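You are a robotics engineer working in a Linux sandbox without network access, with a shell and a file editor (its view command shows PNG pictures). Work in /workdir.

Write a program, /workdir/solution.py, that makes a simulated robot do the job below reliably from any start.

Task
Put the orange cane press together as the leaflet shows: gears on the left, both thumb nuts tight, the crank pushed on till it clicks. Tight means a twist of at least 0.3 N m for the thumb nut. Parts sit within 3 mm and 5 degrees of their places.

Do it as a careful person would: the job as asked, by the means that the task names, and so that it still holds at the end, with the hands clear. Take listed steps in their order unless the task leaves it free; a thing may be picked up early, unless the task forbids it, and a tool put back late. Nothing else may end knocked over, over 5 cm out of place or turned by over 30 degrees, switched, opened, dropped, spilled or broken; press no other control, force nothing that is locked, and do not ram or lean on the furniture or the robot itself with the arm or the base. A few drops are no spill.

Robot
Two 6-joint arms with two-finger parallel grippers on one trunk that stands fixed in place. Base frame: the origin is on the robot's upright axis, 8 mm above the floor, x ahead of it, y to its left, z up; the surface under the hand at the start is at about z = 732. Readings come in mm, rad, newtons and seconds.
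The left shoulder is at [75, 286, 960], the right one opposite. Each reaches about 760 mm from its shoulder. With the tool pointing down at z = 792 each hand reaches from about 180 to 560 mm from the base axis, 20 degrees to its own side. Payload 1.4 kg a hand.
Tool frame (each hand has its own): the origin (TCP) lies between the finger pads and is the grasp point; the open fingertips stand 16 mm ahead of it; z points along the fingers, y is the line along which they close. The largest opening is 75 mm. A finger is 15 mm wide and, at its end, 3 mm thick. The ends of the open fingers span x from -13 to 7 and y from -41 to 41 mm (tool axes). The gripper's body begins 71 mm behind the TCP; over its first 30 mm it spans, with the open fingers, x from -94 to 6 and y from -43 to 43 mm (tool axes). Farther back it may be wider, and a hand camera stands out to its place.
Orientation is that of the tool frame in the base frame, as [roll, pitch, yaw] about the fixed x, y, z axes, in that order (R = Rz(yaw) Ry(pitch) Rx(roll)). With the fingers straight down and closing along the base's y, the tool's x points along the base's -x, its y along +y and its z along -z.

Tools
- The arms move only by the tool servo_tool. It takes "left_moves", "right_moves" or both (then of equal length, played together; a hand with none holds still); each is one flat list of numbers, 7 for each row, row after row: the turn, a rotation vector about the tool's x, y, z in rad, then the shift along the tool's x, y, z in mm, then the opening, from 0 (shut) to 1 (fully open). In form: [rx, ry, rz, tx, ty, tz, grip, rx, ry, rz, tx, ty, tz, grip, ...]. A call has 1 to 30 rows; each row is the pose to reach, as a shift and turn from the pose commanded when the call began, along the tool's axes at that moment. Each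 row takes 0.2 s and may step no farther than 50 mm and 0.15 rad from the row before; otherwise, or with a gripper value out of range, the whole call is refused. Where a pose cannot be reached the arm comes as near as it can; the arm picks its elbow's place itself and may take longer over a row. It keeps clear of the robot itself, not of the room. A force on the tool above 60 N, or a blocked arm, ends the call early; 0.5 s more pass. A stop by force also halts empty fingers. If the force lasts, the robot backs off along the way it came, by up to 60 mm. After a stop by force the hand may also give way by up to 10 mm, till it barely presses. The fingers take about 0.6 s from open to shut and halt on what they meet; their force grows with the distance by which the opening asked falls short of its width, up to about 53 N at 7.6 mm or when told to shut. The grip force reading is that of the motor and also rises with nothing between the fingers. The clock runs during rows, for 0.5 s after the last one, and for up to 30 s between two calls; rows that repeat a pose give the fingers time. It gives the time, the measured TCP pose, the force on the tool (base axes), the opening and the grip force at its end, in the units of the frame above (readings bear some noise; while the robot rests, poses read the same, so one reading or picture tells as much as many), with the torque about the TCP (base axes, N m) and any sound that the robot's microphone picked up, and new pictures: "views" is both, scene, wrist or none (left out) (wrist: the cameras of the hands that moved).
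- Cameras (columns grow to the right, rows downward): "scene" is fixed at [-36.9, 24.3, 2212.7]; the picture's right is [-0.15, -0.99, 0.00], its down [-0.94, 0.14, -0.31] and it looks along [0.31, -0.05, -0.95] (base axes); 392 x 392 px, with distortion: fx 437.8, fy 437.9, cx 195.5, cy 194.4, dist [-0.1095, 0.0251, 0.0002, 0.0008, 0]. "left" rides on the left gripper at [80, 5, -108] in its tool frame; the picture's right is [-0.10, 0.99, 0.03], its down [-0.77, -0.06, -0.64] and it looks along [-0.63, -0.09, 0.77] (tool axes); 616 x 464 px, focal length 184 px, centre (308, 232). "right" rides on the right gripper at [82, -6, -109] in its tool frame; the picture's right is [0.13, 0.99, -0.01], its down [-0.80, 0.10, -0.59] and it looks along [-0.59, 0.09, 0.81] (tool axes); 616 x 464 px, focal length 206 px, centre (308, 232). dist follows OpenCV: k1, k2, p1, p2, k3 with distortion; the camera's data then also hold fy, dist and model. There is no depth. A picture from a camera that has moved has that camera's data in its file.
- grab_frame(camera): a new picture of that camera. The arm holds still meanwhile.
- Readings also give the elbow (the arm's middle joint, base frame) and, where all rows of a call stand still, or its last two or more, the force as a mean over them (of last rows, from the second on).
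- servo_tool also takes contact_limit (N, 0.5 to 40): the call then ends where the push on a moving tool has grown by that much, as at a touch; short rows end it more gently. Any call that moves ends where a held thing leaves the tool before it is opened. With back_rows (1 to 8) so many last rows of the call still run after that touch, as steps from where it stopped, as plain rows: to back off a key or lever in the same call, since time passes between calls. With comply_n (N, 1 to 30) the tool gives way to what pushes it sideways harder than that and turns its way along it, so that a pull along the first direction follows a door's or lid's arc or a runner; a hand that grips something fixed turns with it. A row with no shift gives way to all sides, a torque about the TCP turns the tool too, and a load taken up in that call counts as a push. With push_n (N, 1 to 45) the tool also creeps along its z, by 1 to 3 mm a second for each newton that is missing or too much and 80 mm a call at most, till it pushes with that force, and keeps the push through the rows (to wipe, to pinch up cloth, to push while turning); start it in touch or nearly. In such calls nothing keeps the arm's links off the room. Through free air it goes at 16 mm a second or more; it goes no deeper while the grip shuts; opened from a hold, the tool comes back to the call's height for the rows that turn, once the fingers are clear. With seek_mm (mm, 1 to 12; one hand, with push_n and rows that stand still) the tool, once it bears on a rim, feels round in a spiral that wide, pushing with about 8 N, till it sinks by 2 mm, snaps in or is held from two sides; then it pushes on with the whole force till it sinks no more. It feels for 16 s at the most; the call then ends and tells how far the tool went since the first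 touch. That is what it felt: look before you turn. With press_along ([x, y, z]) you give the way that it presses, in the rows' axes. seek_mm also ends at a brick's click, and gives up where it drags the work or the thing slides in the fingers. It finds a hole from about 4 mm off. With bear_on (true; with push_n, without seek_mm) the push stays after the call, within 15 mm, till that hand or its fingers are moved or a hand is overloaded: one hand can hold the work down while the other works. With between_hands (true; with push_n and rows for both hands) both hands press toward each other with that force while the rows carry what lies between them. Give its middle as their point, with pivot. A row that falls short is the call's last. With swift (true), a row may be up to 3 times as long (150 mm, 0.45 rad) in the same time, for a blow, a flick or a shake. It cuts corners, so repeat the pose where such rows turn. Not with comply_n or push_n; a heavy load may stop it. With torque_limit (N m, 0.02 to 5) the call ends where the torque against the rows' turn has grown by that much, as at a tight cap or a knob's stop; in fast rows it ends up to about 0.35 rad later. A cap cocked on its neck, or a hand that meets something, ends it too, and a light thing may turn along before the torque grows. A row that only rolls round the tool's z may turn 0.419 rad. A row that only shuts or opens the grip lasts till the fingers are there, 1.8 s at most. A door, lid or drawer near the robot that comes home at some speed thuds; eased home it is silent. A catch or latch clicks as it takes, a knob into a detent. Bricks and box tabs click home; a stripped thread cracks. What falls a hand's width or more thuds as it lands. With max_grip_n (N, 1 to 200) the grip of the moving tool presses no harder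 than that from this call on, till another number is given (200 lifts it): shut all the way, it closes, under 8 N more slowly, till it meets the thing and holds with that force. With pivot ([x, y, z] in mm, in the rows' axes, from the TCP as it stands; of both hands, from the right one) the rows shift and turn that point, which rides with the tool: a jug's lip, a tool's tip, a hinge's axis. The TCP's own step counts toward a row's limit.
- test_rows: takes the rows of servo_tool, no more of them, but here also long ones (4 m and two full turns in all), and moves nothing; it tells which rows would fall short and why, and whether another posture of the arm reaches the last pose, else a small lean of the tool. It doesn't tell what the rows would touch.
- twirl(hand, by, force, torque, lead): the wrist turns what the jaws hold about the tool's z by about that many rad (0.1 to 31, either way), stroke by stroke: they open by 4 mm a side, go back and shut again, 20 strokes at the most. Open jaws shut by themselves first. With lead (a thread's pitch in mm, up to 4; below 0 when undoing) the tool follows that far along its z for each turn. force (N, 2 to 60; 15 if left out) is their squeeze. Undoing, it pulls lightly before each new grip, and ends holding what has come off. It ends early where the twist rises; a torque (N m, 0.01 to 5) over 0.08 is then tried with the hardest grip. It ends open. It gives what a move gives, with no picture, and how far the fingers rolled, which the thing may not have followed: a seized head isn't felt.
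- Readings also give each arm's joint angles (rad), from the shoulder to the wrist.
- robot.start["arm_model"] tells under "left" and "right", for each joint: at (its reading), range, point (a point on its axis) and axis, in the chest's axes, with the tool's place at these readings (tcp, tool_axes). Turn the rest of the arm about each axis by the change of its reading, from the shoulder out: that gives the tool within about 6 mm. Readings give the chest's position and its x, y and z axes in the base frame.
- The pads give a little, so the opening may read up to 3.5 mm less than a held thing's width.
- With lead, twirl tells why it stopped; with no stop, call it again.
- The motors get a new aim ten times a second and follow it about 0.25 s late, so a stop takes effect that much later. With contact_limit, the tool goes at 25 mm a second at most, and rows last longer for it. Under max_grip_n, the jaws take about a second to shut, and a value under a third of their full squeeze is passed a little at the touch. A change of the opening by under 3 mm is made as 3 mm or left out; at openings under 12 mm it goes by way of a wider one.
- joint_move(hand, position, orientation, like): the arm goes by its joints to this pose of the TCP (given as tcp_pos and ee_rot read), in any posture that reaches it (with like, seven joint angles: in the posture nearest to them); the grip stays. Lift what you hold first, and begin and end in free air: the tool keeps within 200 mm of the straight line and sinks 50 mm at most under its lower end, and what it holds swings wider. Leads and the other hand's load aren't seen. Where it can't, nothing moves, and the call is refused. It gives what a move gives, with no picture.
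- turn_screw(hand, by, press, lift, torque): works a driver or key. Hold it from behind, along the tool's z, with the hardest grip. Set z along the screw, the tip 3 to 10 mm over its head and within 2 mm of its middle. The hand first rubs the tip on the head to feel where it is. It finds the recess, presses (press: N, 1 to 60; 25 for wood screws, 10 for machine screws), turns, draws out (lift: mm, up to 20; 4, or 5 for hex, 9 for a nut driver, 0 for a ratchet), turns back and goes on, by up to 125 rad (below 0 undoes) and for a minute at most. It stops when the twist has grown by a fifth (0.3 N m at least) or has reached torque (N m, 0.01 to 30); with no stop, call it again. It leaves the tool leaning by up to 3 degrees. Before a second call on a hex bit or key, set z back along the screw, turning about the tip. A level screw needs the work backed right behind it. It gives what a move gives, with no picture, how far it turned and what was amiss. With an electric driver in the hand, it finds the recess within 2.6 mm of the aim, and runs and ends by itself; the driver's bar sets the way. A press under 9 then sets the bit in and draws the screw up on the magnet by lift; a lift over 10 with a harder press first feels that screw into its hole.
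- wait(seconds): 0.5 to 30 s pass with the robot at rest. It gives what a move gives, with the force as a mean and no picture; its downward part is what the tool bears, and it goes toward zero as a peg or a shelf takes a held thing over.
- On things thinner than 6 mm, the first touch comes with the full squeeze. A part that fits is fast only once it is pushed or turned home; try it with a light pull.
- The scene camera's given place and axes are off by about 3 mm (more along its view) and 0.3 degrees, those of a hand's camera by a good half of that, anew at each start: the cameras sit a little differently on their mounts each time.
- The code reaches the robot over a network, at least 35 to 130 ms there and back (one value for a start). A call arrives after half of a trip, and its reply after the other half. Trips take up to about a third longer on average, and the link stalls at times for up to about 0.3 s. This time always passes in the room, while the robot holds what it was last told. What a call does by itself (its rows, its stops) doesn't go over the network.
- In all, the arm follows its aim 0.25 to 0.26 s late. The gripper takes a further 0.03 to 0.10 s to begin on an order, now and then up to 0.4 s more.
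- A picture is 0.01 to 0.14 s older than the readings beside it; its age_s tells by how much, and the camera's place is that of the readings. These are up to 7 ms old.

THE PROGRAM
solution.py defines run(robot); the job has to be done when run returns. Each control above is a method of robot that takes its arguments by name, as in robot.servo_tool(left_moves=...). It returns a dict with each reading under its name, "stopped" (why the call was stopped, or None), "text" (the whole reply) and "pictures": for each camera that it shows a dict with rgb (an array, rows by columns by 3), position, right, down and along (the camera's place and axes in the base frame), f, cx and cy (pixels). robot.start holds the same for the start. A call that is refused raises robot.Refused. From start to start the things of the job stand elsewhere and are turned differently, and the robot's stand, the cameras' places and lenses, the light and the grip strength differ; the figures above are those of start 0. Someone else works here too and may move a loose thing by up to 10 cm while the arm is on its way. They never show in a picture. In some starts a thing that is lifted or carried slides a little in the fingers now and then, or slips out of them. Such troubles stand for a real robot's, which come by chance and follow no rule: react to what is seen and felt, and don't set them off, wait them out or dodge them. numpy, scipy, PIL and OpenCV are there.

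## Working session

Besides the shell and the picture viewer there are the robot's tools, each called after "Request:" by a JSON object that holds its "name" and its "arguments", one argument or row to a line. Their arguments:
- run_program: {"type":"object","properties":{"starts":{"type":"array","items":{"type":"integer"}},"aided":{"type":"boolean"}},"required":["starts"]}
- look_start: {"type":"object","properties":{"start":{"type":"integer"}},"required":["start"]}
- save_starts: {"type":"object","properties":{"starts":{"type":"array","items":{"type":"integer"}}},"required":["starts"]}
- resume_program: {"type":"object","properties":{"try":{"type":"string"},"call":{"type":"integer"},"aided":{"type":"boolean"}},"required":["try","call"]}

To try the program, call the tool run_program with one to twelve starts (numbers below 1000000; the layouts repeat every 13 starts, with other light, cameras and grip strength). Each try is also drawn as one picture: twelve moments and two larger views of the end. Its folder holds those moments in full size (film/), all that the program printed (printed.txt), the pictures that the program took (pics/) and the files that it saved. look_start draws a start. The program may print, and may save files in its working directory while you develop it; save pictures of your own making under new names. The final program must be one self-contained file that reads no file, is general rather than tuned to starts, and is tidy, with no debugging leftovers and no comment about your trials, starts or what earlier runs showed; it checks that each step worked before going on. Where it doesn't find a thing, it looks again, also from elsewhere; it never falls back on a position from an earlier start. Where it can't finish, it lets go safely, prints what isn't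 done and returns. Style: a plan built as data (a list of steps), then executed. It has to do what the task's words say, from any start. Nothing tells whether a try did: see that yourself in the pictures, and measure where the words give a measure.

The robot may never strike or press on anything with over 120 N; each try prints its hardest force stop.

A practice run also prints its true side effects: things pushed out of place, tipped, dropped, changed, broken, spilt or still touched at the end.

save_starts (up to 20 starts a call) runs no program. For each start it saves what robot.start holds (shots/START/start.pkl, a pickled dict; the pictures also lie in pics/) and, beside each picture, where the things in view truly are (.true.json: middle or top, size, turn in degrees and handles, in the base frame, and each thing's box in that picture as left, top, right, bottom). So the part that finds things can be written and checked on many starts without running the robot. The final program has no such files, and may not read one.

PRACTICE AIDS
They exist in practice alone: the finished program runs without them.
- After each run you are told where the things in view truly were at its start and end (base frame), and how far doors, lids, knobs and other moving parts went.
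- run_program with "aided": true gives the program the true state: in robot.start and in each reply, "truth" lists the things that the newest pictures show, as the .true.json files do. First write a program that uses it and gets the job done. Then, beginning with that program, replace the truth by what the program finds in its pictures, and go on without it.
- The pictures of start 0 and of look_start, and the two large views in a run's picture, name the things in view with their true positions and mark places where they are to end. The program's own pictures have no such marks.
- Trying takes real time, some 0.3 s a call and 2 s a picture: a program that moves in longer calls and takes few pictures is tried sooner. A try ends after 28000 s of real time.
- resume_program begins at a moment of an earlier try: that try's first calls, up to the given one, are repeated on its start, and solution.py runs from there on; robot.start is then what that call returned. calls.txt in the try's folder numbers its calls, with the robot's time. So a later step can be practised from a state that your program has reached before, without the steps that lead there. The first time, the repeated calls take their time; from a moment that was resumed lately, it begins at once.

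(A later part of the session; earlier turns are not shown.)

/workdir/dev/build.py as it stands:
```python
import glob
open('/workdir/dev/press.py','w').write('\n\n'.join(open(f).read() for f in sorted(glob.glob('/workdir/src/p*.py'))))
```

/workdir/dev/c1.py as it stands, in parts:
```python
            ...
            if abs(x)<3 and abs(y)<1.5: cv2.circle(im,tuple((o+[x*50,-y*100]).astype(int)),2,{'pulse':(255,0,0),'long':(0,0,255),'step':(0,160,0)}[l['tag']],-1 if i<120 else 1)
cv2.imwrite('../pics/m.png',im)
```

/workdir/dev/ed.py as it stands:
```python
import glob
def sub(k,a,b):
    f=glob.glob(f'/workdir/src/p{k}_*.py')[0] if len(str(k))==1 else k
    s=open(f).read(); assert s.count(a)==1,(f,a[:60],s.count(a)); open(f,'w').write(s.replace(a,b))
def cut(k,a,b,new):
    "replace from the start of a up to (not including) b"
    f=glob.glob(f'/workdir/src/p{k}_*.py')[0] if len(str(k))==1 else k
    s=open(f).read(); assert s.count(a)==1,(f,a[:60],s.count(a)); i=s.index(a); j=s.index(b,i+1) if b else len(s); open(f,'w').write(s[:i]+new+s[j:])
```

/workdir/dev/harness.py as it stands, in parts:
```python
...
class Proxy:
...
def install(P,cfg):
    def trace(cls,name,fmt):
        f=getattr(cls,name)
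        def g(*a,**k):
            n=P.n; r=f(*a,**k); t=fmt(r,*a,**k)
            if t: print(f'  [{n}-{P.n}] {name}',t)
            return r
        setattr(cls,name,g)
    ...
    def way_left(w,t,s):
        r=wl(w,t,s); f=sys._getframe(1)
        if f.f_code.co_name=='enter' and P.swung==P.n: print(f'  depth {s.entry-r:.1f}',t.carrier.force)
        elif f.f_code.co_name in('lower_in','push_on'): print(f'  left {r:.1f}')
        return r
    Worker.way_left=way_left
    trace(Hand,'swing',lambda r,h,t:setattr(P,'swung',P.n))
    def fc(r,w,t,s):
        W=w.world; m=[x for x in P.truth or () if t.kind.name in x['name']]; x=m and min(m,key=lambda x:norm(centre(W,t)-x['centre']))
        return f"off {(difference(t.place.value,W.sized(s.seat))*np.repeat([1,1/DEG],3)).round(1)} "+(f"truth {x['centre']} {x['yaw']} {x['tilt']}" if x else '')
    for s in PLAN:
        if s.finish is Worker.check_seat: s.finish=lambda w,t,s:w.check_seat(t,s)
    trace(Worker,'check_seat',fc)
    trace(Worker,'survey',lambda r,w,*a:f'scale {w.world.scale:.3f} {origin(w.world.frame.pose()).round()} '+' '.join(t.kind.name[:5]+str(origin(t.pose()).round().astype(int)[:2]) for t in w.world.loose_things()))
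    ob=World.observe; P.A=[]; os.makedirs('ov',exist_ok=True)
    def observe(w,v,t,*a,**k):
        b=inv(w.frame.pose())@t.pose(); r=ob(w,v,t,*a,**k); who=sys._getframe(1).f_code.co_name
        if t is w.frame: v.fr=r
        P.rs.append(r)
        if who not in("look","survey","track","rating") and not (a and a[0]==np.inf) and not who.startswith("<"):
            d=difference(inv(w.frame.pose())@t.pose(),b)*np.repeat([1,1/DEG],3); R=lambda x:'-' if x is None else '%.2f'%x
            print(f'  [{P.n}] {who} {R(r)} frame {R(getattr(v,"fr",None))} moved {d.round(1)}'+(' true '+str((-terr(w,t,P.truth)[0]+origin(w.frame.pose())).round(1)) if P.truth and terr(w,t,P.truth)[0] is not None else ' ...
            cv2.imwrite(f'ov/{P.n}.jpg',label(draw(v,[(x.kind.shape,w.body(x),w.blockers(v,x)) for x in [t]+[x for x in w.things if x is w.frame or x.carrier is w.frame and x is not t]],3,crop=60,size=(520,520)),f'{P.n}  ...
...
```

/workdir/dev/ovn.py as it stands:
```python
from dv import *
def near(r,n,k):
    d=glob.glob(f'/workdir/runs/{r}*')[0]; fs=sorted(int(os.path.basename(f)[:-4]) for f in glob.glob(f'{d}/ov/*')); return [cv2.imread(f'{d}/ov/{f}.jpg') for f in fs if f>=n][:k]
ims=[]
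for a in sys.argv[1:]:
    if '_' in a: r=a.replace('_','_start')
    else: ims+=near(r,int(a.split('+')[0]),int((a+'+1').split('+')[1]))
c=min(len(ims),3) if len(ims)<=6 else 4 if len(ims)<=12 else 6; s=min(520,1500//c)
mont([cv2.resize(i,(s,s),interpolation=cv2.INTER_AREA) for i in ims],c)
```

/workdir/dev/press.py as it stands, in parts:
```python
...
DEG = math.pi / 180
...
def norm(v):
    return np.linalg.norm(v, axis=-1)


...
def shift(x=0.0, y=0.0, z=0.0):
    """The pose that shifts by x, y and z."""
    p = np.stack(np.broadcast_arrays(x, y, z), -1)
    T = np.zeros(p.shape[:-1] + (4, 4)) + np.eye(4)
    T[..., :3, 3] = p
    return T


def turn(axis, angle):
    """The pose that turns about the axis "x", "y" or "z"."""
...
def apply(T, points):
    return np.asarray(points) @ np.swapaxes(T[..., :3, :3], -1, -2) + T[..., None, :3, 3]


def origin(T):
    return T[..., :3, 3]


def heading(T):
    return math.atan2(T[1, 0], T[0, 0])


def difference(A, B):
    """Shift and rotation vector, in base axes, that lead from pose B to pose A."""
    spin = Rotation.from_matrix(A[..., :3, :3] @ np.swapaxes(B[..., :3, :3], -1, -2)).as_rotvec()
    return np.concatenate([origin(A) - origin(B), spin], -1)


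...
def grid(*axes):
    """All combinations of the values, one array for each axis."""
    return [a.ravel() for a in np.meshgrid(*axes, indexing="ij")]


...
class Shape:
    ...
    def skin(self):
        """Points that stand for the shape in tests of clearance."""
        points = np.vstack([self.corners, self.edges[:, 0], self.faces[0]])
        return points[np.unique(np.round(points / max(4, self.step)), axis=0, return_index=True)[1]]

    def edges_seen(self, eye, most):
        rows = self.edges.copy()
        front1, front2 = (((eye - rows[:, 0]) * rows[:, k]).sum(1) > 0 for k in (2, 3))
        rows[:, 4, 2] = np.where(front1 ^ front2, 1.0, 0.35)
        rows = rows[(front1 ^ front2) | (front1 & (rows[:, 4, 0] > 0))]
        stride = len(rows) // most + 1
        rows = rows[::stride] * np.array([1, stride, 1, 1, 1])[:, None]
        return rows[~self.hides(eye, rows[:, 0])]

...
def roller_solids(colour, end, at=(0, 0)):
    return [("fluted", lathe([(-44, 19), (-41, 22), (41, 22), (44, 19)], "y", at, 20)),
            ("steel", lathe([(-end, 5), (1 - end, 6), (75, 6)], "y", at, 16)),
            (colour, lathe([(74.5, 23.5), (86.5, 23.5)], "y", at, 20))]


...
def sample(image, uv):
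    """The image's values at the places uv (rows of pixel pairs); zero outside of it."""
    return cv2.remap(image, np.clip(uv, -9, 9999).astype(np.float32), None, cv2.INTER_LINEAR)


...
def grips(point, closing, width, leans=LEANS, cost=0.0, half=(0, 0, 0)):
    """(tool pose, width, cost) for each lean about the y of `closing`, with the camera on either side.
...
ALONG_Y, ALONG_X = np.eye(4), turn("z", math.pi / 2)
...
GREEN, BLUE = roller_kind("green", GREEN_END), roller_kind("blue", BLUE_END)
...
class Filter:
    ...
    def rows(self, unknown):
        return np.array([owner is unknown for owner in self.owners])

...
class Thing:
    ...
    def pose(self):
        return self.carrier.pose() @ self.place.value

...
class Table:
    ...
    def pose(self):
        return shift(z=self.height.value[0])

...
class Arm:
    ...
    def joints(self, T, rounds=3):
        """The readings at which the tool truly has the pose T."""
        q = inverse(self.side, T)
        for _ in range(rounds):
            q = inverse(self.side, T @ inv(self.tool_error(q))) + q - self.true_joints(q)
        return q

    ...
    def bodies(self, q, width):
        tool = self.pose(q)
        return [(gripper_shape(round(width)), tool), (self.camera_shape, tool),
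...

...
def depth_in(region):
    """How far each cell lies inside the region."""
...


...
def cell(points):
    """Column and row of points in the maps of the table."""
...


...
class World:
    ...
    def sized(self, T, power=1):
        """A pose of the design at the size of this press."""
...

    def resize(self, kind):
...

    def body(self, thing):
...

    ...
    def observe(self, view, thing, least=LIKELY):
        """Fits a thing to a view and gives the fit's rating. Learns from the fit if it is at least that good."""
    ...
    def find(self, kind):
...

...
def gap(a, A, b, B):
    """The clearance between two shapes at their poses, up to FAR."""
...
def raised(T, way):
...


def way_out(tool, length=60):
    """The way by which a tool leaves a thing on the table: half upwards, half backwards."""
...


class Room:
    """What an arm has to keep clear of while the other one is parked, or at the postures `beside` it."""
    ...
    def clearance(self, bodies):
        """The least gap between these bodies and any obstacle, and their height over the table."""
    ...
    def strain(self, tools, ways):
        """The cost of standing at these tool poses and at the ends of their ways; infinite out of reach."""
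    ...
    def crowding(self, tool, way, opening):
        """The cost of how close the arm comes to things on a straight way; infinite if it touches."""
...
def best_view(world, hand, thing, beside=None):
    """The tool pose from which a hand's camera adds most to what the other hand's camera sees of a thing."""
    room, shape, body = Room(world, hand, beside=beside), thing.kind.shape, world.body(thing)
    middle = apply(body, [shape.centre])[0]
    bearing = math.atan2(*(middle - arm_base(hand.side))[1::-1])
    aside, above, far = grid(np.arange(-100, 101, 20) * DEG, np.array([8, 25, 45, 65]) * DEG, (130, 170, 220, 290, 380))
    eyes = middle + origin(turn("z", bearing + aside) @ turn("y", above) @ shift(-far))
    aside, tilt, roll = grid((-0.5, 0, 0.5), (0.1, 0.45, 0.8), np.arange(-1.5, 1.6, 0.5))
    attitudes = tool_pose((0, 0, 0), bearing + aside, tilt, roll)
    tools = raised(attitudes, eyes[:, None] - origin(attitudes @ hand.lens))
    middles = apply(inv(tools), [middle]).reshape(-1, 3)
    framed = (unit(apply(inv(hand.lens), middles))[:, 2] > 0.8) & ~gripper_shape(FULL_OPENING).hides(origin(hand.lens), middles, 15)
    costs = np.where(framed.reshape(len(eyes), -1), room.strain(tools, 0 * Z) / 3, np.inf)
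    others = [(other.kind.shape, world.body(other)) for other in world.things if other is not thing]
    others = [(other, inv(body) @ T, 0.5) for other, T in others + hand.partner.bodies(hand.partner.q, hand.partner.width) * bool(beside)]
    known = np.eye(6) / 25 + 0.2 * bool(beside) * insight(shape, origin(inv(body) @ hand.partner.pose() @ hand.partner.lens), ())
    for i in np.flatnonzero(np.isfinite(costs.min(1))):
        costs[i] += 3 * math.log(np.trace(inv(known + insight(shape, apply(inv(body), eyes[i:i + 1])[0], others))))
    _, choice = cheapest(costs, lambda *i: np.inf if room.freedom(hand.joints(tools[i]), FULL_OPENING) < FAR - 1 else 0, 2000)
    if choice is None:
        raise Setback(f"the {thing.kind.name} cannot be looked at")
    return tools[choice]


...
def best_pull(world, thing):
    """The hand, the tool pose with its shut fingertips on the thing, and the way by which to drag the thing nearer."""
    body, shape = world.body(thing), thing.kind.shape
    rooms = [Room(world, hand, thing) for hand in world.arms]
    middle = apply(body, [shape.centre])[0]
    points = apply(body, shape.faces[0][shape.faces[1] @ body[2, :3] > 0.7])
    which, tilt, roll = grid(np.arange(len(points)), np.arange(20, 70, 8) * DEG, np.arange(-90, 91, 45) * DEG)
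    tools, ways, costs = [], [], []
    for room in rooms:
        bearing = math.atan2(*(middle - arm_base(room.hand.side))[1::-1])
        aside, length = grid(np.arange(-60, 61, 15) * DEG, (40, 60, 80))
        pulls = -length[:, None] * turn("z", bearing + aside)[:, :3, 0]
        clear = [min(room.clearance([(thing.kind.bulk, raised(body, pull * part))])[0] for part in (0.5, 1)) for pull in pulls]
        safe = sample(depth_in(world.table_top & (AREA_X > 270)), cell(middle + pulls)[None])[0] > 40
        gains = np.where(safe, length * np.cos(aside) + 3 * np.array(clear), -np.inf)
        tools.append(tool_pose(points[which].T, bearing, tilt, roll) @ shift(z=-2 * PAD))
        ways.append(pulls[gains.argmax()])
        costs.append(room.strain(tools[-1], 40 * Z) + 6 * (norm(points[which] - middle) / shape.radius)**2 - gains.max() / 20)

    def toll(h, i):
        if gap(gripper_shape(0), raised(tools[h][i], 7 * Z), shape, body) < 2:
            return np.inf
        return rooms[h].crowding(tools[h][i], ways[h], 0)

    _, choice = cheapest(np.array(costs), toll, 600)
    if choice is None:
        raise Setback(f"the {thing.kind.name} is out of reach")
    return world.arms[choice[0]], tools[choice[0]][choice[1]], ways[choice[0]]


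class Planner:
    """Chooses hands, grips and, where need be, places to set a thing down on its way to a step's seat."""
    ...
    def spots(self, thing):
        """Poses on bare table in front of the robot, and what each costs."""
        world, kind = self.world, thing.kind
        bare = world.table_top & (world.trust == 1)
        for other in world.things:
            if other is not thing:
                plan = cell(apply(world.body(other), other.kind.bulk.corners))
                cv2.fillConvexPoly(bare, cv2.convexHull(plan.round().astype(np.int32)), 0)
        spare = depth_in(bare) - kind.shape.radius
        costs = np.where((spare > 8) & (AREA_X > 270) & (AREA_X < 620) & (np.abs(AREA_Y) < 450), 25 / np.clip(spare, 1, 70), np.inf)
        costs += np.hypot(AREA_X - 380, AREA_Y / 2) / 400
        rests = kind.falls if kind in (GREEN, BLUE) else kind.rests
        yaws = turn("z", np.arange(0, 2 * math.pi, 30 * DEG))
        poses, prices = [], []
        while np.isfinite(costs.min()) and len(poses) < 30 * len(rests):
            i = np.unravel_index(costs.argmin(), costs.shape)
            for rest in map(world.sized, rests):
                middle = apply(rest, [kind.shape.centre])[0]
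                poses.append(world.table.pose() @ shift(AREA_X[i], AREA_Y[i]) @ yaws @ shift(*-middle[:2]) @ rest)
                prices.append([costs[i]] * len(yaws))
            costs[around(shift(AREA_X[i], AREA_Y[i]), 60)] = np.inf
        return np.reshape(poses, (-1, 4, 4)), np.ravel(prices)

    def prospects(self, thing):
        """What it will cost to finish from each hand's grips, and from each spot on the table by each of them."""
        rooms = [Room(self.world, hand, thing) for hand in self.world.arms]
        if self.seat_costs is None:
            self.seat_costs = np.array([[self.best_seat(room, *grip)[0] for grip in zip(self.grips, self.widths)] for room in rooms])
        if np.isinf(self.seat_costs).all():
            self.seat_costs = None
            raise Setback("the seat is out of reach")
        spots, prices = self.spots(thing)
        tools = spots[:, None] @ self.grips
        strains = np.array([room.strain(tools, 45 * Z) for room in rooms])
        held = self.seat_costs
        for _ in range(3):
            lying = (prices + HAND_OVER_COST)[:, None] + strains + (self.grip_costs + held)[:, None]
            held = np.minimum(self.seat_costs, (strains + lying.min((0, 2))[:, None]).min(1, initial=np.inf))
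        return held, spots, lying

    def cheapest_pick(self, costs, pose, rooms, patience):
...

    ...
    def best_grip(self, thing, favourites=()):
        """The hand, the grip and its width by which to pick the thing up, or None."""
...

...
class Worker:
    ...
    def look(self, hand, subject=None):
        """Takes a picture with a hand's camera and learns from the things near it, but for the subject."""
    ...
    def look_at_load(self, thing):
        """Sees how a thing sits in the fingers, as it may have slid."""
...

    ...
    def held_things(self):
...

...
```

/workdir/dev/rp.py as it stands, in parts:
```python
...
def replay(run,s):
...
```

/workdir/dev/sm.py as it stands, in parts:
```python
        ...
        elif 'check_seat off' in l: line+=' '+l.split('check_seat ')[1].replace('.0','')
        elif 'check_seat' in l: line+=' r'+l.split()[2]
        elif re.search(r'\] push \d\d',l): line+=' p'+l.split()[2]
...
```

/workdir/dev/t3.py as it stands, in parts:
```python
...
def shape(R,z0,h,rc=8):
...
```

```bash
cd /workdir && dev/lg 034 'weigh|settle 0' | sed -n '1,/^\[418/p' | grep -E "track|confirm|tried|^green|grip" | cut -c1-110 | head -60
```

```text
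 [239-239] best_grip right at [673 -203 782] tilt 33
 [241] confirm 0.46 frame -1.00 moved [0 0 0 0 0 0] true [512.1 -39.6 749.4]
 [241] tried 0.46 frame -1.00 moved [-0.9 -1.7 -0.4 0 0 -0.4] true [511.6 -37.8 749.8]
 [246-247] grip 63 -> 62.9
green gear roller: the fingers did not get to the green gear roller
 [248-248] best_grip right at [673 -205 781] tilt 24
 [250] confirm 0.58 frame -1.00 moved [-3.6 4.8 0.5 0 0 -1.5] true [511.2 -38 749.2]
 [256-257] grip 0 -> 44.6
 [259] track 61 61 fr -100 moved [0.1 -0.1 -1.3 -0.4 0 0] true [509.3 -39.7 746.9] tilt 1.7/91
 [261] track 38 49 51 fr -100 moved [1.4 1.4 -7.2 2.6 0.6 0.9] true [512.9 -36.7 747] tilt 4.3/92
 [268-268] best_grip right at [352 104 772] tilt 21
 [270] confirm 0.37 frame 0.67 moved [0 0 0 0 0 0] true [510.8 -36.2 749]
 [270] tried 0.37 frame 0.67 moved [-1 0 0.4 0.1 0 0] true [511.5 -35.5 748.6]
 [275-276] grip 0 -> 45.1
 [278] track 26 30 26 fr 52 moved [0 0 0 0 0 0] true [512.4 -36 746.7] tilt 0.8/92
green gear roller: the green gear roller is not seen in the fingers
 [282-282] best_grip left at [349 101 773] tilt 30
 [286] confirm 0.33 frame 0.69 moved [0 0 0 0 0 0] true [510 -35.1 748.6]
 [286] tried 0.28 frame 0.69 moved [0 0 0 0 0 0] true [510 -35.1 748.6]
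green gear roller: the green gear roller is gone
 [306-306] best_grip left at [346 102 772] tilt 40
 [308] confirm 0.24 frame 0.65 moved [0 0 0 0 0 0] true [513.2 -36.2 748.9]
 [308] tried 0.24 frame 0.65 moved [0 0 0 0 0 0] true [513.2 -36.2 748.9]
green gear roller: the green gear roller is gone
 [330-330] best_grip right at [346 102 773] tilt 21
 [333] confirm 0.41 frame 0.71 moved [0 0 0 0 0 0] true [512.9 -36 747.5]
 [333] tried 0.41 frame 0.71 moved [-0.5 -0.1 1.3 0.1 0 -0.4] true [513.2 -35.6 746.2]
 [338-339] grip 0 -> 44.8
 [341] track 31 28 28 fr -100 moved [0 0 0 0 0 0] true [512.4 -36.7 744.4] tilt 0.8/92
green gear roller: the green gear roller is not seen in the fingers
 [345-345] best_grip right at [344 101 774] tilt 40
 [347] confirm 0.28 frame 0.72 moved [0 0 0 0 0 0] true [512.4 -34.3 746.1]
 [347] tried 0.28 frame 0.72 moved [0 0 0 0 0 0] true [512.4 -34.3 746.1]
green gear roller: the green gear roller is gone
 [370-370] best_grip left at [198 182 771] tilt 20
 [372] confirm 0.21 frame -1.00 moved [0 0 0 0 0 0] true [644.7 -108 748.5]
 [372] tried 0.20 frame -1.00 moved [0 0 0 0 0 0] true [644.7 -108 748.5]
green gear roller: the green gear roller is gone
 [392-392] best_grip right at [343 103 771] tilt 22
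 [395] confirm 0.52 frame -1.00 moved [0 0 0 0 0 0] true [513.8 -36.1 748.8]
 [395] tried 0.52 frame -1.00 moved [0.2 0.7 0.3 0.1 0 -0.5] true [514.1 -36.8 748.5]
 [397-398] grip 0 -> 44.8
 [400] track 49 49 50 fr -100 moved [-0.6 0 1.8 1.6 0.3 0.1] true [510.7 -35.4 745] tilt 2.0/92
 [404] track 27 49 25 41 24 40 fr 73 67 moved [0 0 0 0.2 0 0.1] true [512.4 -37.2 747.6] tilt 57.1/91
 [407] track 25 48 24 38 31 38 fr 71 69 moved [0 0.1 0 0.1 0 0.1] true [512.4 -37.7 748.5] tilt 59.6/90
 [412] track 26 55 29 55 30 54 fr 70 68 moved [0.2 -0.5 0 0 0 0.1] true [512.4 -37.8 747.8] tilt 59.6/90
 [418] tried 0.58 frame 0.71 moved [-0.7 1 1.2 -1.7 -0.5 -1.4] true [513.1 -35.7 746.8]
```

```bash
cd /workdir/dev && python3 ovn.py 034_136 261 270 278 286 308 341 372 403 406 530 552 555
```

```text
(no output)
```

View /workdir/pics/m.png

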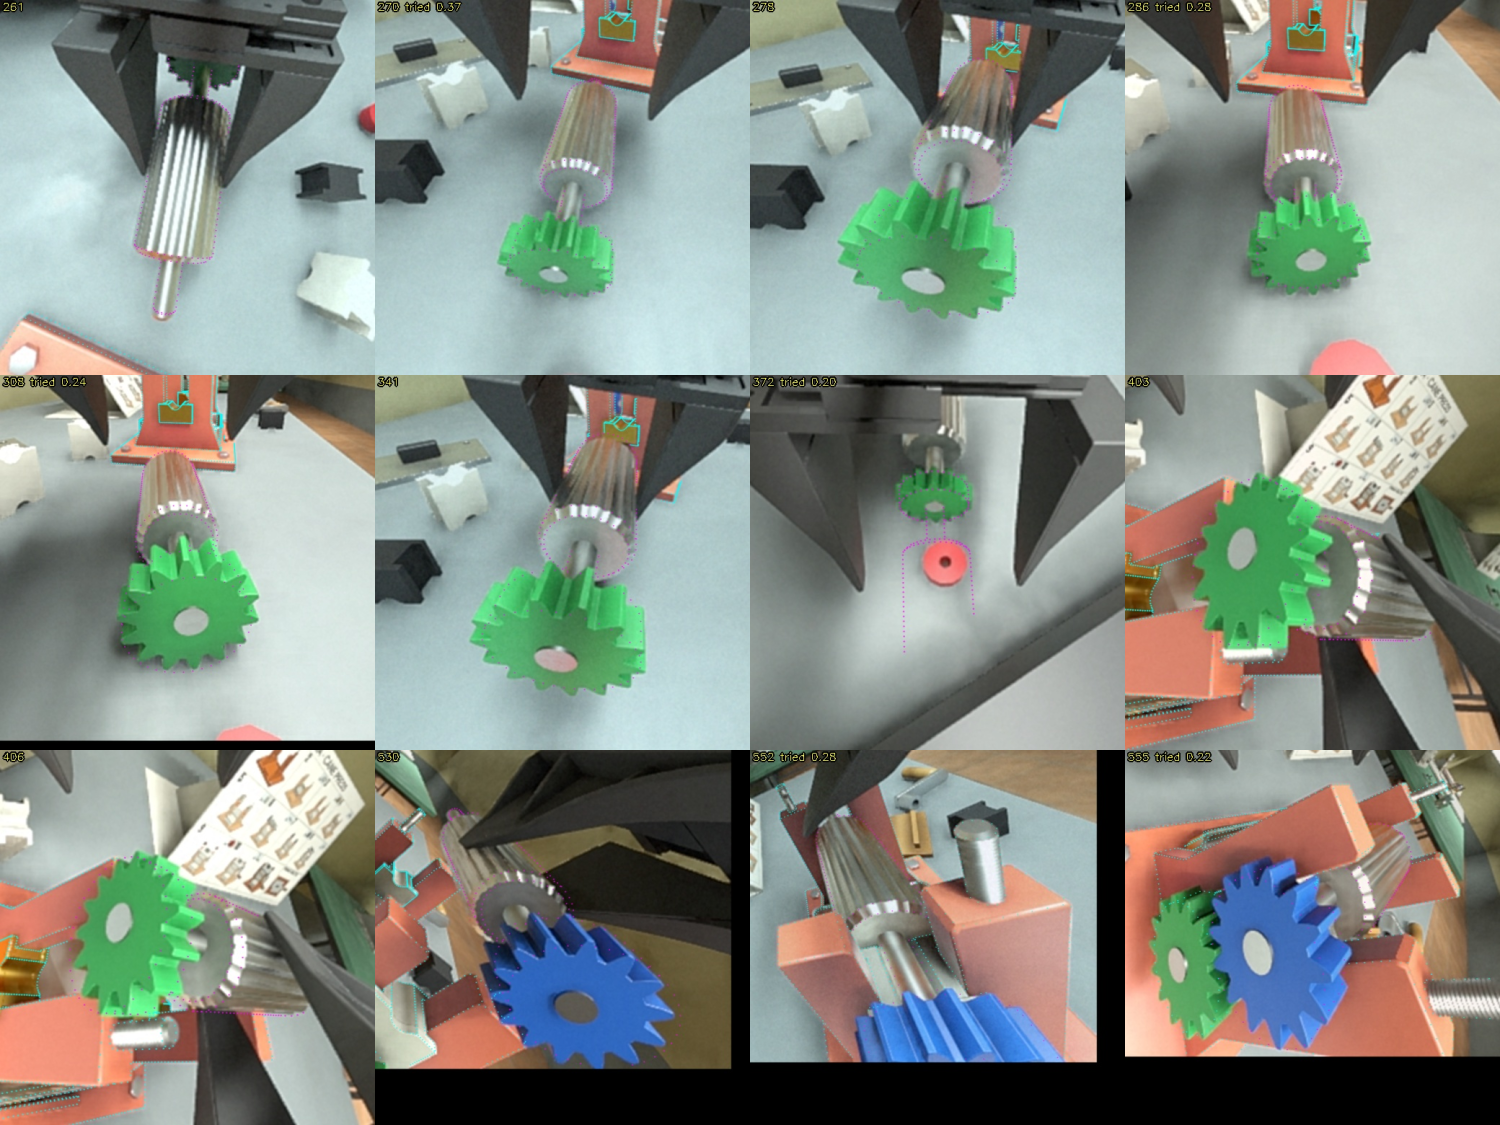

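```bash
cd /workdir/dev && python3 - <<'E'
from ed import *
sub(2,'rows[:, 4, 2] = np.where(front1 ^ front2, 1.0, 0.35)','rows[:, 4, 2] = np.where(front1 ^ front2, 1.0, 0.35) / (1 + (200 * rows[:, 4, 1] / norm(eye - rows[:, 0]))**4)')
sub(2,'(1 - end, 6), (75, 6)]','(1 - end, 6), (87.5, 6)]')
E
python3 build.py; cat > t1.py <<'E'
from rp import *
w,st,at,N=replay('034',508); w=w.world
t=w.find(BLUE)[0]; print(t.pose().round(2))
for h in w.arms:
    r=Room(w,h); o=[]
    for lean in range(-70,71,5):
        for k,(T,_,_) in enumerate(grips((0,80.5,0),ALONG_Y,12,np.array([lean*DEG]),0,16.5)):
            tool=t.pose()@w.sized(T); s=r.strain(tool[None],way_out(tool)[None])[0]
            if np.isfinite(s):
                o.append(f'{lean}{"ab"[k]}:{s:.1f}+{r.crowding(tool,way_out(tool),30):.1f}')
                print(lean,k,[(x.kind.name,j,round(g,1)) for x in w.things for j,(sh,T) in enumerate(h.bodies(h.joints(tool),30)) for g in [gap(sh,T,x.kind.bulk,w.body(x))] if g<8])
    print(*o)
E
python3 t1.py
```

```text
[[   0.79   -0.62    0.    722.21]
 [   0.62    0.79   -0.   -158.05]
 [   0.      0.      1.    781.05]
 [   0.      0.      0.      1.  ]]

-60 0 [('blue gear roller', 0, np.float32(3.3))]
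-55 0 [('blue gear roller', 0, np.float32(3.2))]
-50 0 [('blue gear roller', 0, np.float32(3.1))]
-45 0 [('blue gear roller', 0, np.float32(2.9))]
-40 0 [('blue gear roller', 0, np.float32(2.7))]
-60a:3.7+1.7 -55a:2.8+1.8 -50a:2.1+1.9 -45a:1.5+2.1 -40a:1.2+2.3
```

```bash
cd /workdir/dev && python3 - <<'E'
from ed import *
cut(8,'''        spare = depth_in(bare) - kind.shape.radius''','''    def prospects(''','''        x, y, yaw = grid(np.arange(280, 620, 20), np.arange(-440, 450, 20), np.arange(0, 360, 30) * DEG)
        poses, prices = [], []
        for rest in map(world.sized, kind.falls if kind in (GREEN, BLUE) else kind.rests):
            places = shift(x, y) @ turn("z", yaw) @ shift(*-apply(rest, [kind.shape.centre])[0, :2]) @ rest
            spare = sample(depth_in(bare), cell(apply(places, kind.bulk.skin[::4]))).min(1)
            costs = np.where(spare > 15, 35 / np.clip(spare, 1, 80), np.inf) + np.hypot(x - 380, y / 2) / 400
            for _ in range(40):
                i = costs.argmin()
                poses.append(world.table.pose() @ places[i])
                prices.append(costs[i])
                costs[(np.hypot(x - x[i], y - y[i]) < 70) & (yaw == yaw[i])] = np.inf
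        return np.array(poses), np.array(prices)

''')
sub(8,'.min(1, initial=np.inf))','.min(1))')
sub(8,'''        clear = [min(room.clearance([(thing.kind.bulk, raised(body, pull * part))])[0] for part in (0.5, 1)) for pull in pulls]
''','''        clear = np.array([room.clearance([(thing.kind.bulk, raised(body, pull * part)) for part in (0.4, 0.7, 1)])[0] for pull in pulls])
''')
sub(8,'np.where(safe, length * np.cos(aside) + 3 * np.array(clear), -np.inf)','np.where(safe & (clear > 4), length * np.cos(aside) + 3 * clear, -np.inf)')
E
python3 build.py; cat > t1.py <<'E'
from rp import *
w,st,at,N=replay('034',508); w=w.world
t=w.find(BLUE)[0]; t0=time.time(); print(Planner(w,st).best_grip(t),time.time()-t0)
for s,n in((277,278),(340,341),(399,400)):
    w,st,at,N=replay('034',s); t=w.held_things()[0]; at(n); print(n,w.world.observe(w.look(t.carrier,t),t))
for s,n in((268,270),(282,286),(306,308),(345,347),(549,552),(549,555),(549,558)):
    w,st,at,N=replay('034',s); t=w.world.find(st.kind)[0]; at(n); h=w.hands[N[n][2]['camera']=='right']; print(n,w.world.observe(w.look(h,t),t))
E
python3 t1.py
```

```text
(<press.Hand object at 0x7fa1e01b5810>, array([[ -0.77,   0.  ,   0.64, -16.13],
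       [  0.  ,   1.  ,   0.  ,  82.45],
       [ -0.64,   0.  ,  -0.77,  19.22],
       [  0.  ,   0.  ,   0.  ,   1.  ]]), np.float64(12.29096759409257)) 3.6978185176849365
278 0.47443392307575133
341 0.5580627868535242
400 0.5441729280301153
270 0.5113317746767223
286 0.47813873539394514
308 0.4985124101351942
347 0.48415382080199676
552 0.5885459427908629
555 0.5670770991010353
558 0.7177759000125998
```

```bash
cd /workdir/dev && python3 - <<'E'
from ed import *
f='/workdir/dev/harness.py'
sub(f,'''f"off {(difference(t.place.value,W.sized(s.seat))*np.repeat([1,1/DEG],3)).round(1)} "''','''f"off {(difference(P.loc,W.sized(s.seat))*np.repeat([1,1/DEG],3)).round(1)} "''')
sub(f,'''    trace(Worker,'check_seat',fc)''','''    trace(Worker,'check_seat',fc)
    def fl(r,w,v,t,*a): P.loc=t.place.value; return t.carrier is w.frame and f'{r:.2f}'
    trace(World,'locate',fl)''')
sub(f,"if f.f_code.co_name=='enter' and P.swung==P.n: print(","if f.f_code.co_name=='enter' and P.swung==P.n: P.swung=0; print(")
sub('/workdir/dev/sm.py',"elif 'check_seat' in l: line+=","elif '] locate' in l: line+=")
E
cat > cfg.py <<'E'
RESUME='034_start136/s508.pkl'
STEPS=[6]
E
```

```text
(no output)
```

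Request:
{"name": "resume_program", "arguments": {
  "try": "034_start136",
  "call": 508,
  "aided": true
}}

```text
start 136: the program ran to its end; ended at 1365 s after 157 calls; force stops 0; side effects: none; picture: runs/035_start136/film.png
truly, at the start (base frame, mm): juice pan middle [328.0, -7.0, 761.0], turned 1.0 degrees; brass bearing middle [438.0, -123.0, 760.0], turned 162.0 degrees; brass bearing middle [215.0, 49.0, 760.0], turned 63.0 degrees; white bearing middle [459.0, 190.0, 773.0], turned -150.0 degrees; white bearing middle [535.0, 99.0, 773.0], turned -27.0 degrees; black bearing middle [483.0, -219.0, 766.0], turned 139.0 degrees; black bearing middle [386.0, 227.0, 766.0], turned -26.0 degrees; green gear roller middle [672.0, -203.0, 784.0], turned -48.0 degrees; blue gear roller middle [733.0, -167.0, 784.0], turned -50.0 degrees; top plate middle [607.0, 241.0, 764.0], turned 101.0 degrees; thumb nut middle [237.0, 156.0, 758.0], turned -132.0 degrees; thumb nut middle [345.0, 326.0, 758.0], turned 88.0 degrees; press crank middle [579.0, -331.0, 761.0], turned -119.0 degrees; roller rest middle [702.0, -185.0, 758.0], turned -49.0 degrees
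truly, at the end (base frame, mm): juice pan middle [513.0, -34.0, 777.0], turned -46.0 degrees; brass bearing middle [553.0, -81.0, 807.0], turned -48.0 degrees; white bearing middle [553.0, -81.0, 843.0], turned 133.0 degrees; white bearing middle [472.0, 7.0, 843.0], turned -47.0 degrees; black bearing middle [483.0, -219.0, 766.0], turned 139.0 degrees; black bearing middle [386.0, 227.0, 766.0], turned -26.0 degrees; green gear roller middle [508.0, -30.0, 819.0], turned -138.0 degrees; blue gear roller middle [708.0, -220.0, 784.0], turned -150.0 degrees; top plate middle [607.0, 241.0, 764.0], turned 101.0 degrees; thumb nut middle [237.0, 156.0, 758.0], turned -132.0 degrees; thumb nut middle [345.0, 326.0, 758.0], turned 88.0 degrees; press crank middle [579.0, -331.0, 761.0], turned -119.0 degrees; roller rest middle [669.0, -223.0, 758.0], turned -60.0 degrees; press leaflet middle [938.0, -100.0, 882.0], turned -40.0 degrees
```

```bash
cd /workdir && dev/lg 035 | head -70
```

```text
[508] blue gear roller t=0 cpu=0
 [508-508] best_grip right at [722 -158 781] tilt 40
 [510] confirm 0.67 frame -1.00 moved [0.3 1.8 -0.8 0 0 1.3] true [511.7 -41 751.3]
 [511-511] settle 0.9 [1.4 -0.6 2.5 0.2 -0.7 -0.1] F[-6 -1 1]
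 [511-515] settle 1.1 [2.3 -1.1 1.4 0.3 -0.8 0] F[-1 -1 2]
 [515-516] grip 0 -> 12.4
[517] blue gear roller t=1075 cpu=4
 [518] track 58 60 fr 57 moved [0.8 0.6 0.6 0 -0.1 -0.5] true [510 -39.3 747.1] tilt 3.5/92
 [519-519] weigh 4.80 +-2.40 F[4 1 -8]
 [519-520] feel True off [-1.6 -1.4 0.5 -0.3 0.5 -0.3] F[-5 -3 -4]
blue gear roller: there is no place to put the blue gear roller
[522] blue gear roller t=1088 cpu=5
 [522-522] best_grip right at [720 -160 781] tilt 40
 [524] confirm 0.66 frame 0.57 moved [-0.5 -2.1 0.5 0 0 -1] true [510.6 -39.5 750.4]
 [525-525] settle 0.8 [1.2 -0.1 1.9 0.2 -0.6 -0.1] F[-6 -2 1]
 [525-527] settle 0.4 [-0.2 -0.7 -0.4 0.5 0 0.1] F[2 0 2]
 [527-528] grip 0 -> 12.4
[529] blue gear roller t=1098 cpu=5
 [530] track 62 62 fr 58 moved [0.2 0.5 0 -0.4 0.1 -0.2] true [510.2 -39.6 747.6] tilt 3.9/92
 [531-531] weigh 4.80 +-2.40 F[1 1 -8]
 [531-532] feel True off [-0.4 -2 0.8 -0.2 0 -0.2] F[-6 -3 -4]
blue gear roller: there is no place to put the blue gear roller
[534] blue gear roller t=1111 cpu=6
 [534-534] best_grip right at [721 -164 781] tilt 40
 [536] confirm 0.65 frame 0.14 moved [-0.7 2.2 -1.3 -0.1 0 -0.4] true [512.9 -43.2 752.1]
 [537-537] settle 0.6 [0.1 -0.9 0.8 0.1 -0.4 -0.1] F[-5 -2 0]
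 [537-539] settle 0.5 [-0.1 -1 -0.5 0.2 -0.4 0] F[-3 -1 1]
 [539-540] grip 0 -> 12.4
[541] blue gear roller t=1121 cpu=6
 [542] track 60 44 fr 56 moved [0.3 0.5 0.7 -0.2 0.1 -0.1] true [510.1 -39.2 747.4] tilt 3.5/92
 [543-543] weigh 4.80 +-2.40 F[3 0 -8]
 [543-544] feel True off [-1.4 -1.2 1.2 -0.4 0.3 -0.2] F[-4 -2 -4]
blue gear roller: there is no place to put the blue gear roller
[546] blue gear roller t=1134 cpu=7
 [546-546] best_grip right at [718 -166 779] tilt 50
 [548] confirm 0.72 frame 0.56 moved [-0.8 -2.2 1.5 -0.1 0 -0.6] true [510.3 -39.6 750.6]
 [549-549] settle 0.7 [-1 -0.5 -0.1 -0.1 0.2 0] F[-4 -1 1]
 [549-551] settle 0.7 [-0.8 -0.8 -0.9 -0.3 -0.2 -0.2] F[-2 -1 1]
 [551-552] grip 0 -> 12.4
[553] blue gear roller t=1145 cpu=7
 [554] track 62 64 fr 48 moved [-1 0.7 -0.3 0.1 1.5 -0.1] true [510.2 -39.3 745.8] tilt 4.8/92
 [555-555] weigh 4.80 +-2.40 F[2 0 -9]
 [555-556] feel True off [-1.2 -1.8 2 -0.3 0.1 -0.3] F[-5 -2 -3]
blue gear roller: there is no place to put the blue gear roller
[558] blue gear roller t=1159 cpu=8
 [558-558] best_grip right at [717 -170 781] tilt 40
 [560] confirm 0.64 frame 0.58 moved [-1.1 -1.6 1.3 -0.1 0 -0.7] true [510.2 -40.4 749.2]
 [561-563] settle 0.8 [1.2 -0.9 1.2 0.5 -0.5 -0.1] F[1 0 0]
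 [563-565] settle 0.3 [-0.1 -0.2 -0.4 0.2 -0.3 0.3] F[1 -1 0]
 [565-566] grip 0 -> 12.4
[567] blue gear roller t=1172 cpu=8
 [568] track 51 52 35 fr 19 moved [2.9 -0.2 -2.9 0.7 -0.7 0.1] true [504.4 -38.5 746.7] tilt 3.6/92
 [569-569] weigh 4.80 +-2.40 F[1 0 -8]
 [569-570] feel True off [0 -1.9 1.3 -0.2 0 -0.3] F[-5 -3 -3]
blue gear roller: there is no place to put the blue gear roller
[572] blue gear roller t=1185 cpu=9
 [572-572] best_grip right at [717 -174 782] tilt 50
 [574] confirm 0.68 frame 0.53 moved [-1.1 -0.3 0.4 -0.2 0 -2.1] true [509.9 -39.2 748.7]
 [575-576] settle 0.9 [1.4 -0.2 2.4 0.7 -0.8 0.2] F[-1 0 0]
 [576-577] settle 0.7 [0.1 -1.5 0.9 -0.1 -0.5 -0.3] F[1 0 0]
 [577-578] grip 0 -> 12.4
[579] blue gear roller t=1196 cpu=9
 [580] track 59 53 fr 57 moved [-2.9 0.8 -3 -0.1 -0.5 -0.4] true [509.7 -39.3 745.3] tilt 3.1/91
 [581-581] weigh 4.80 +-2.40 F[1 0 -8]
 [581-582] feel True off [-0.8 -1.7 2.8 -0.1 0 -0.3] F[-5 -1 -4]
blue gear roller: there is no place to put the blue gear roller
[584] blue gear roller t=1210 cpu=10
 [584-584] best_grip right at [716 -178 783] tilt 40
 [586] confirm 0.65 frame -1.00 moved [-3.7 1.3 -1.3 0 0 -0.4] true [512.2 -41.4 749.7]
 [587-588] settle 0.9 [-1.3 -1.3 -2.4 -0.1 -0.2 -0.2] F[2 2 -1]
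```

```bash
cd /workdir/dev && cat > t1.py <<'E'
from rp import *
w,st,at,N=replay('035',517); t=w.held_things()[0]; at(518); w.look_at_load(t); W=w.world; p=Planner(W,st); h=t.carrier; grip=inv(t.place.value)
_,spots,lying=p.prospects(t); room=Room(W,h); tools=spots@grip; s=room.strain(tools,45*Z); pr=p.spots(t)[1]; rooms=[Room(W,a,t) for a in W.arms]
for i in range(len(spots)):
    if np.isfinite(pr[i]): print(origin(spots[i]).round(),round(heading(spots[i])/DEG),f'{pr[i]:.1f} hope {lying[:,i].min():.1f} strain {s[i]:.1f}',np.isfinite(s[i]) and (room.crowding(tools[i],way_out(tools[i]),30),p.cheapest_pick(lying[:,i],spots[i],rooms,12)[0]))
im=np.dstack([W.table_top*100+(W.trust==1)*50]*3).astype(np.uint8)
for o in W.things: cv2.fillConvexPoly(im,cv2.convexHull(cell(apply(W.body(o),o.kind.bulk.corners)).round().astype(np.int32)),(0,0,255))
cv2.imwrite('../pics/m.png',cv2.resize(im[::-1,::-1],None,fx=2,fy=2))
E
python3 t1.py
```

```text
[417. 425. 772.] 30 1.0 hope 6.4 strain inf False
[440. 426. 772.] 0 1.0 hope 8.1 strain inf False
[385. 437. 772.] -120 1.0 hope 11.3 strain inf False
[395. 443. 772.] 60 1.0 hope 6.3 strain inf False
[426. 440. 772.] -90 1.0 hope 11.3 strain inf False
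[423. 435. 772.] -150 1.0 hope 6.7 strain inf False
[374. 440. 772.] 90 1.0 hope 6.4 strain inf False
[483. 405. 772.] -30 1.0 hope 11.4 strain inf False
[346. 440. 772.] -90 1.0 hope 11.3 strain inf False
[474. 440. 772.] 90 1.0 hope 6.4 strain inf False
[337. -55. 772.] 30 1.1 hope 5.9 strain 0.9 (inf, np.float64(5.955731707198072))
[495. 417. 772.] 120 1.1 hope 6.4 strain inf False
[505. 423. 772.] -60 1.1 hope 11.4 strain inf False
[506. 440. 772.] -90 1.1 hope 11.4 strain inf False
[437. 345. 772.] 30 1.1 hope 6.4 strain inf False
[325. 443. 772.] -60 1.1 hope 11.4 strain inf False
[315. 437. 772.] 120 1.1 hope 6.5 strain inf False
[283. 445. 772.] -30 1.1 hope 11.3 strain inf False
[477. 375. 772.] 150 1.1 hope 6.5 strain inf False
[460. 326. 772.] 0 1.1 hope 6.5 strain inf False
[440. 394. 772.] 180 1.1 hope 6.5 strain inf False
[480. 234. 772.] 180 1.1 hope 6.7 strain inf False
[475. 443. 772.] 60 1.1 hope 6.5 strain inf False
[554. 440. 772.] 90 1.2 hope 6.6 strain inf False
[443. 315. 772.] -150 1.2 hope 11.5 strain inf False
[477. 245. 772.] 30 1.2 hope 6.5 strain inf False
[297.   5. 772.] 30 1.2 hope 6.4 strain 1.0 (inf, np.float64(6.402374923748369))
[343. -45. 772.] -150 1.2 hope 5.9 strain inf False
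[315. 443. 772.] 60 1.2 hope 6.5 strain inf False
[465. 437. 772.] -120 1.2 hope 11.5 strain inf False
[277. 265. 772.] 30 1.2 hope 6.6 strain inf False
[277. 415. 772.] 150 1.2 hope 6.7 strain inf False
[543. 445. 772.] -30 1.2 hope 11.7 strain inf False
[460. 226. 772.] 0 1.2 hope 6.6 strain inf False
[425. 377. 772.] -120 1.2 hope 11.5 strain inf False
[294. 420. 772.] 90 1.2 hope 6.7 strain inf False
[405. 443. 772.] -60 1.3 hope 11.5 strain inf False
[517. 435. 772.] 150 1.3 hope 6.7 strain inf False
[595. 443. 772.] 60 1.3 hope 6.8 strain inf False
[283.  15. 772.] -150 1.3 hope 6.0 strain inf False
```

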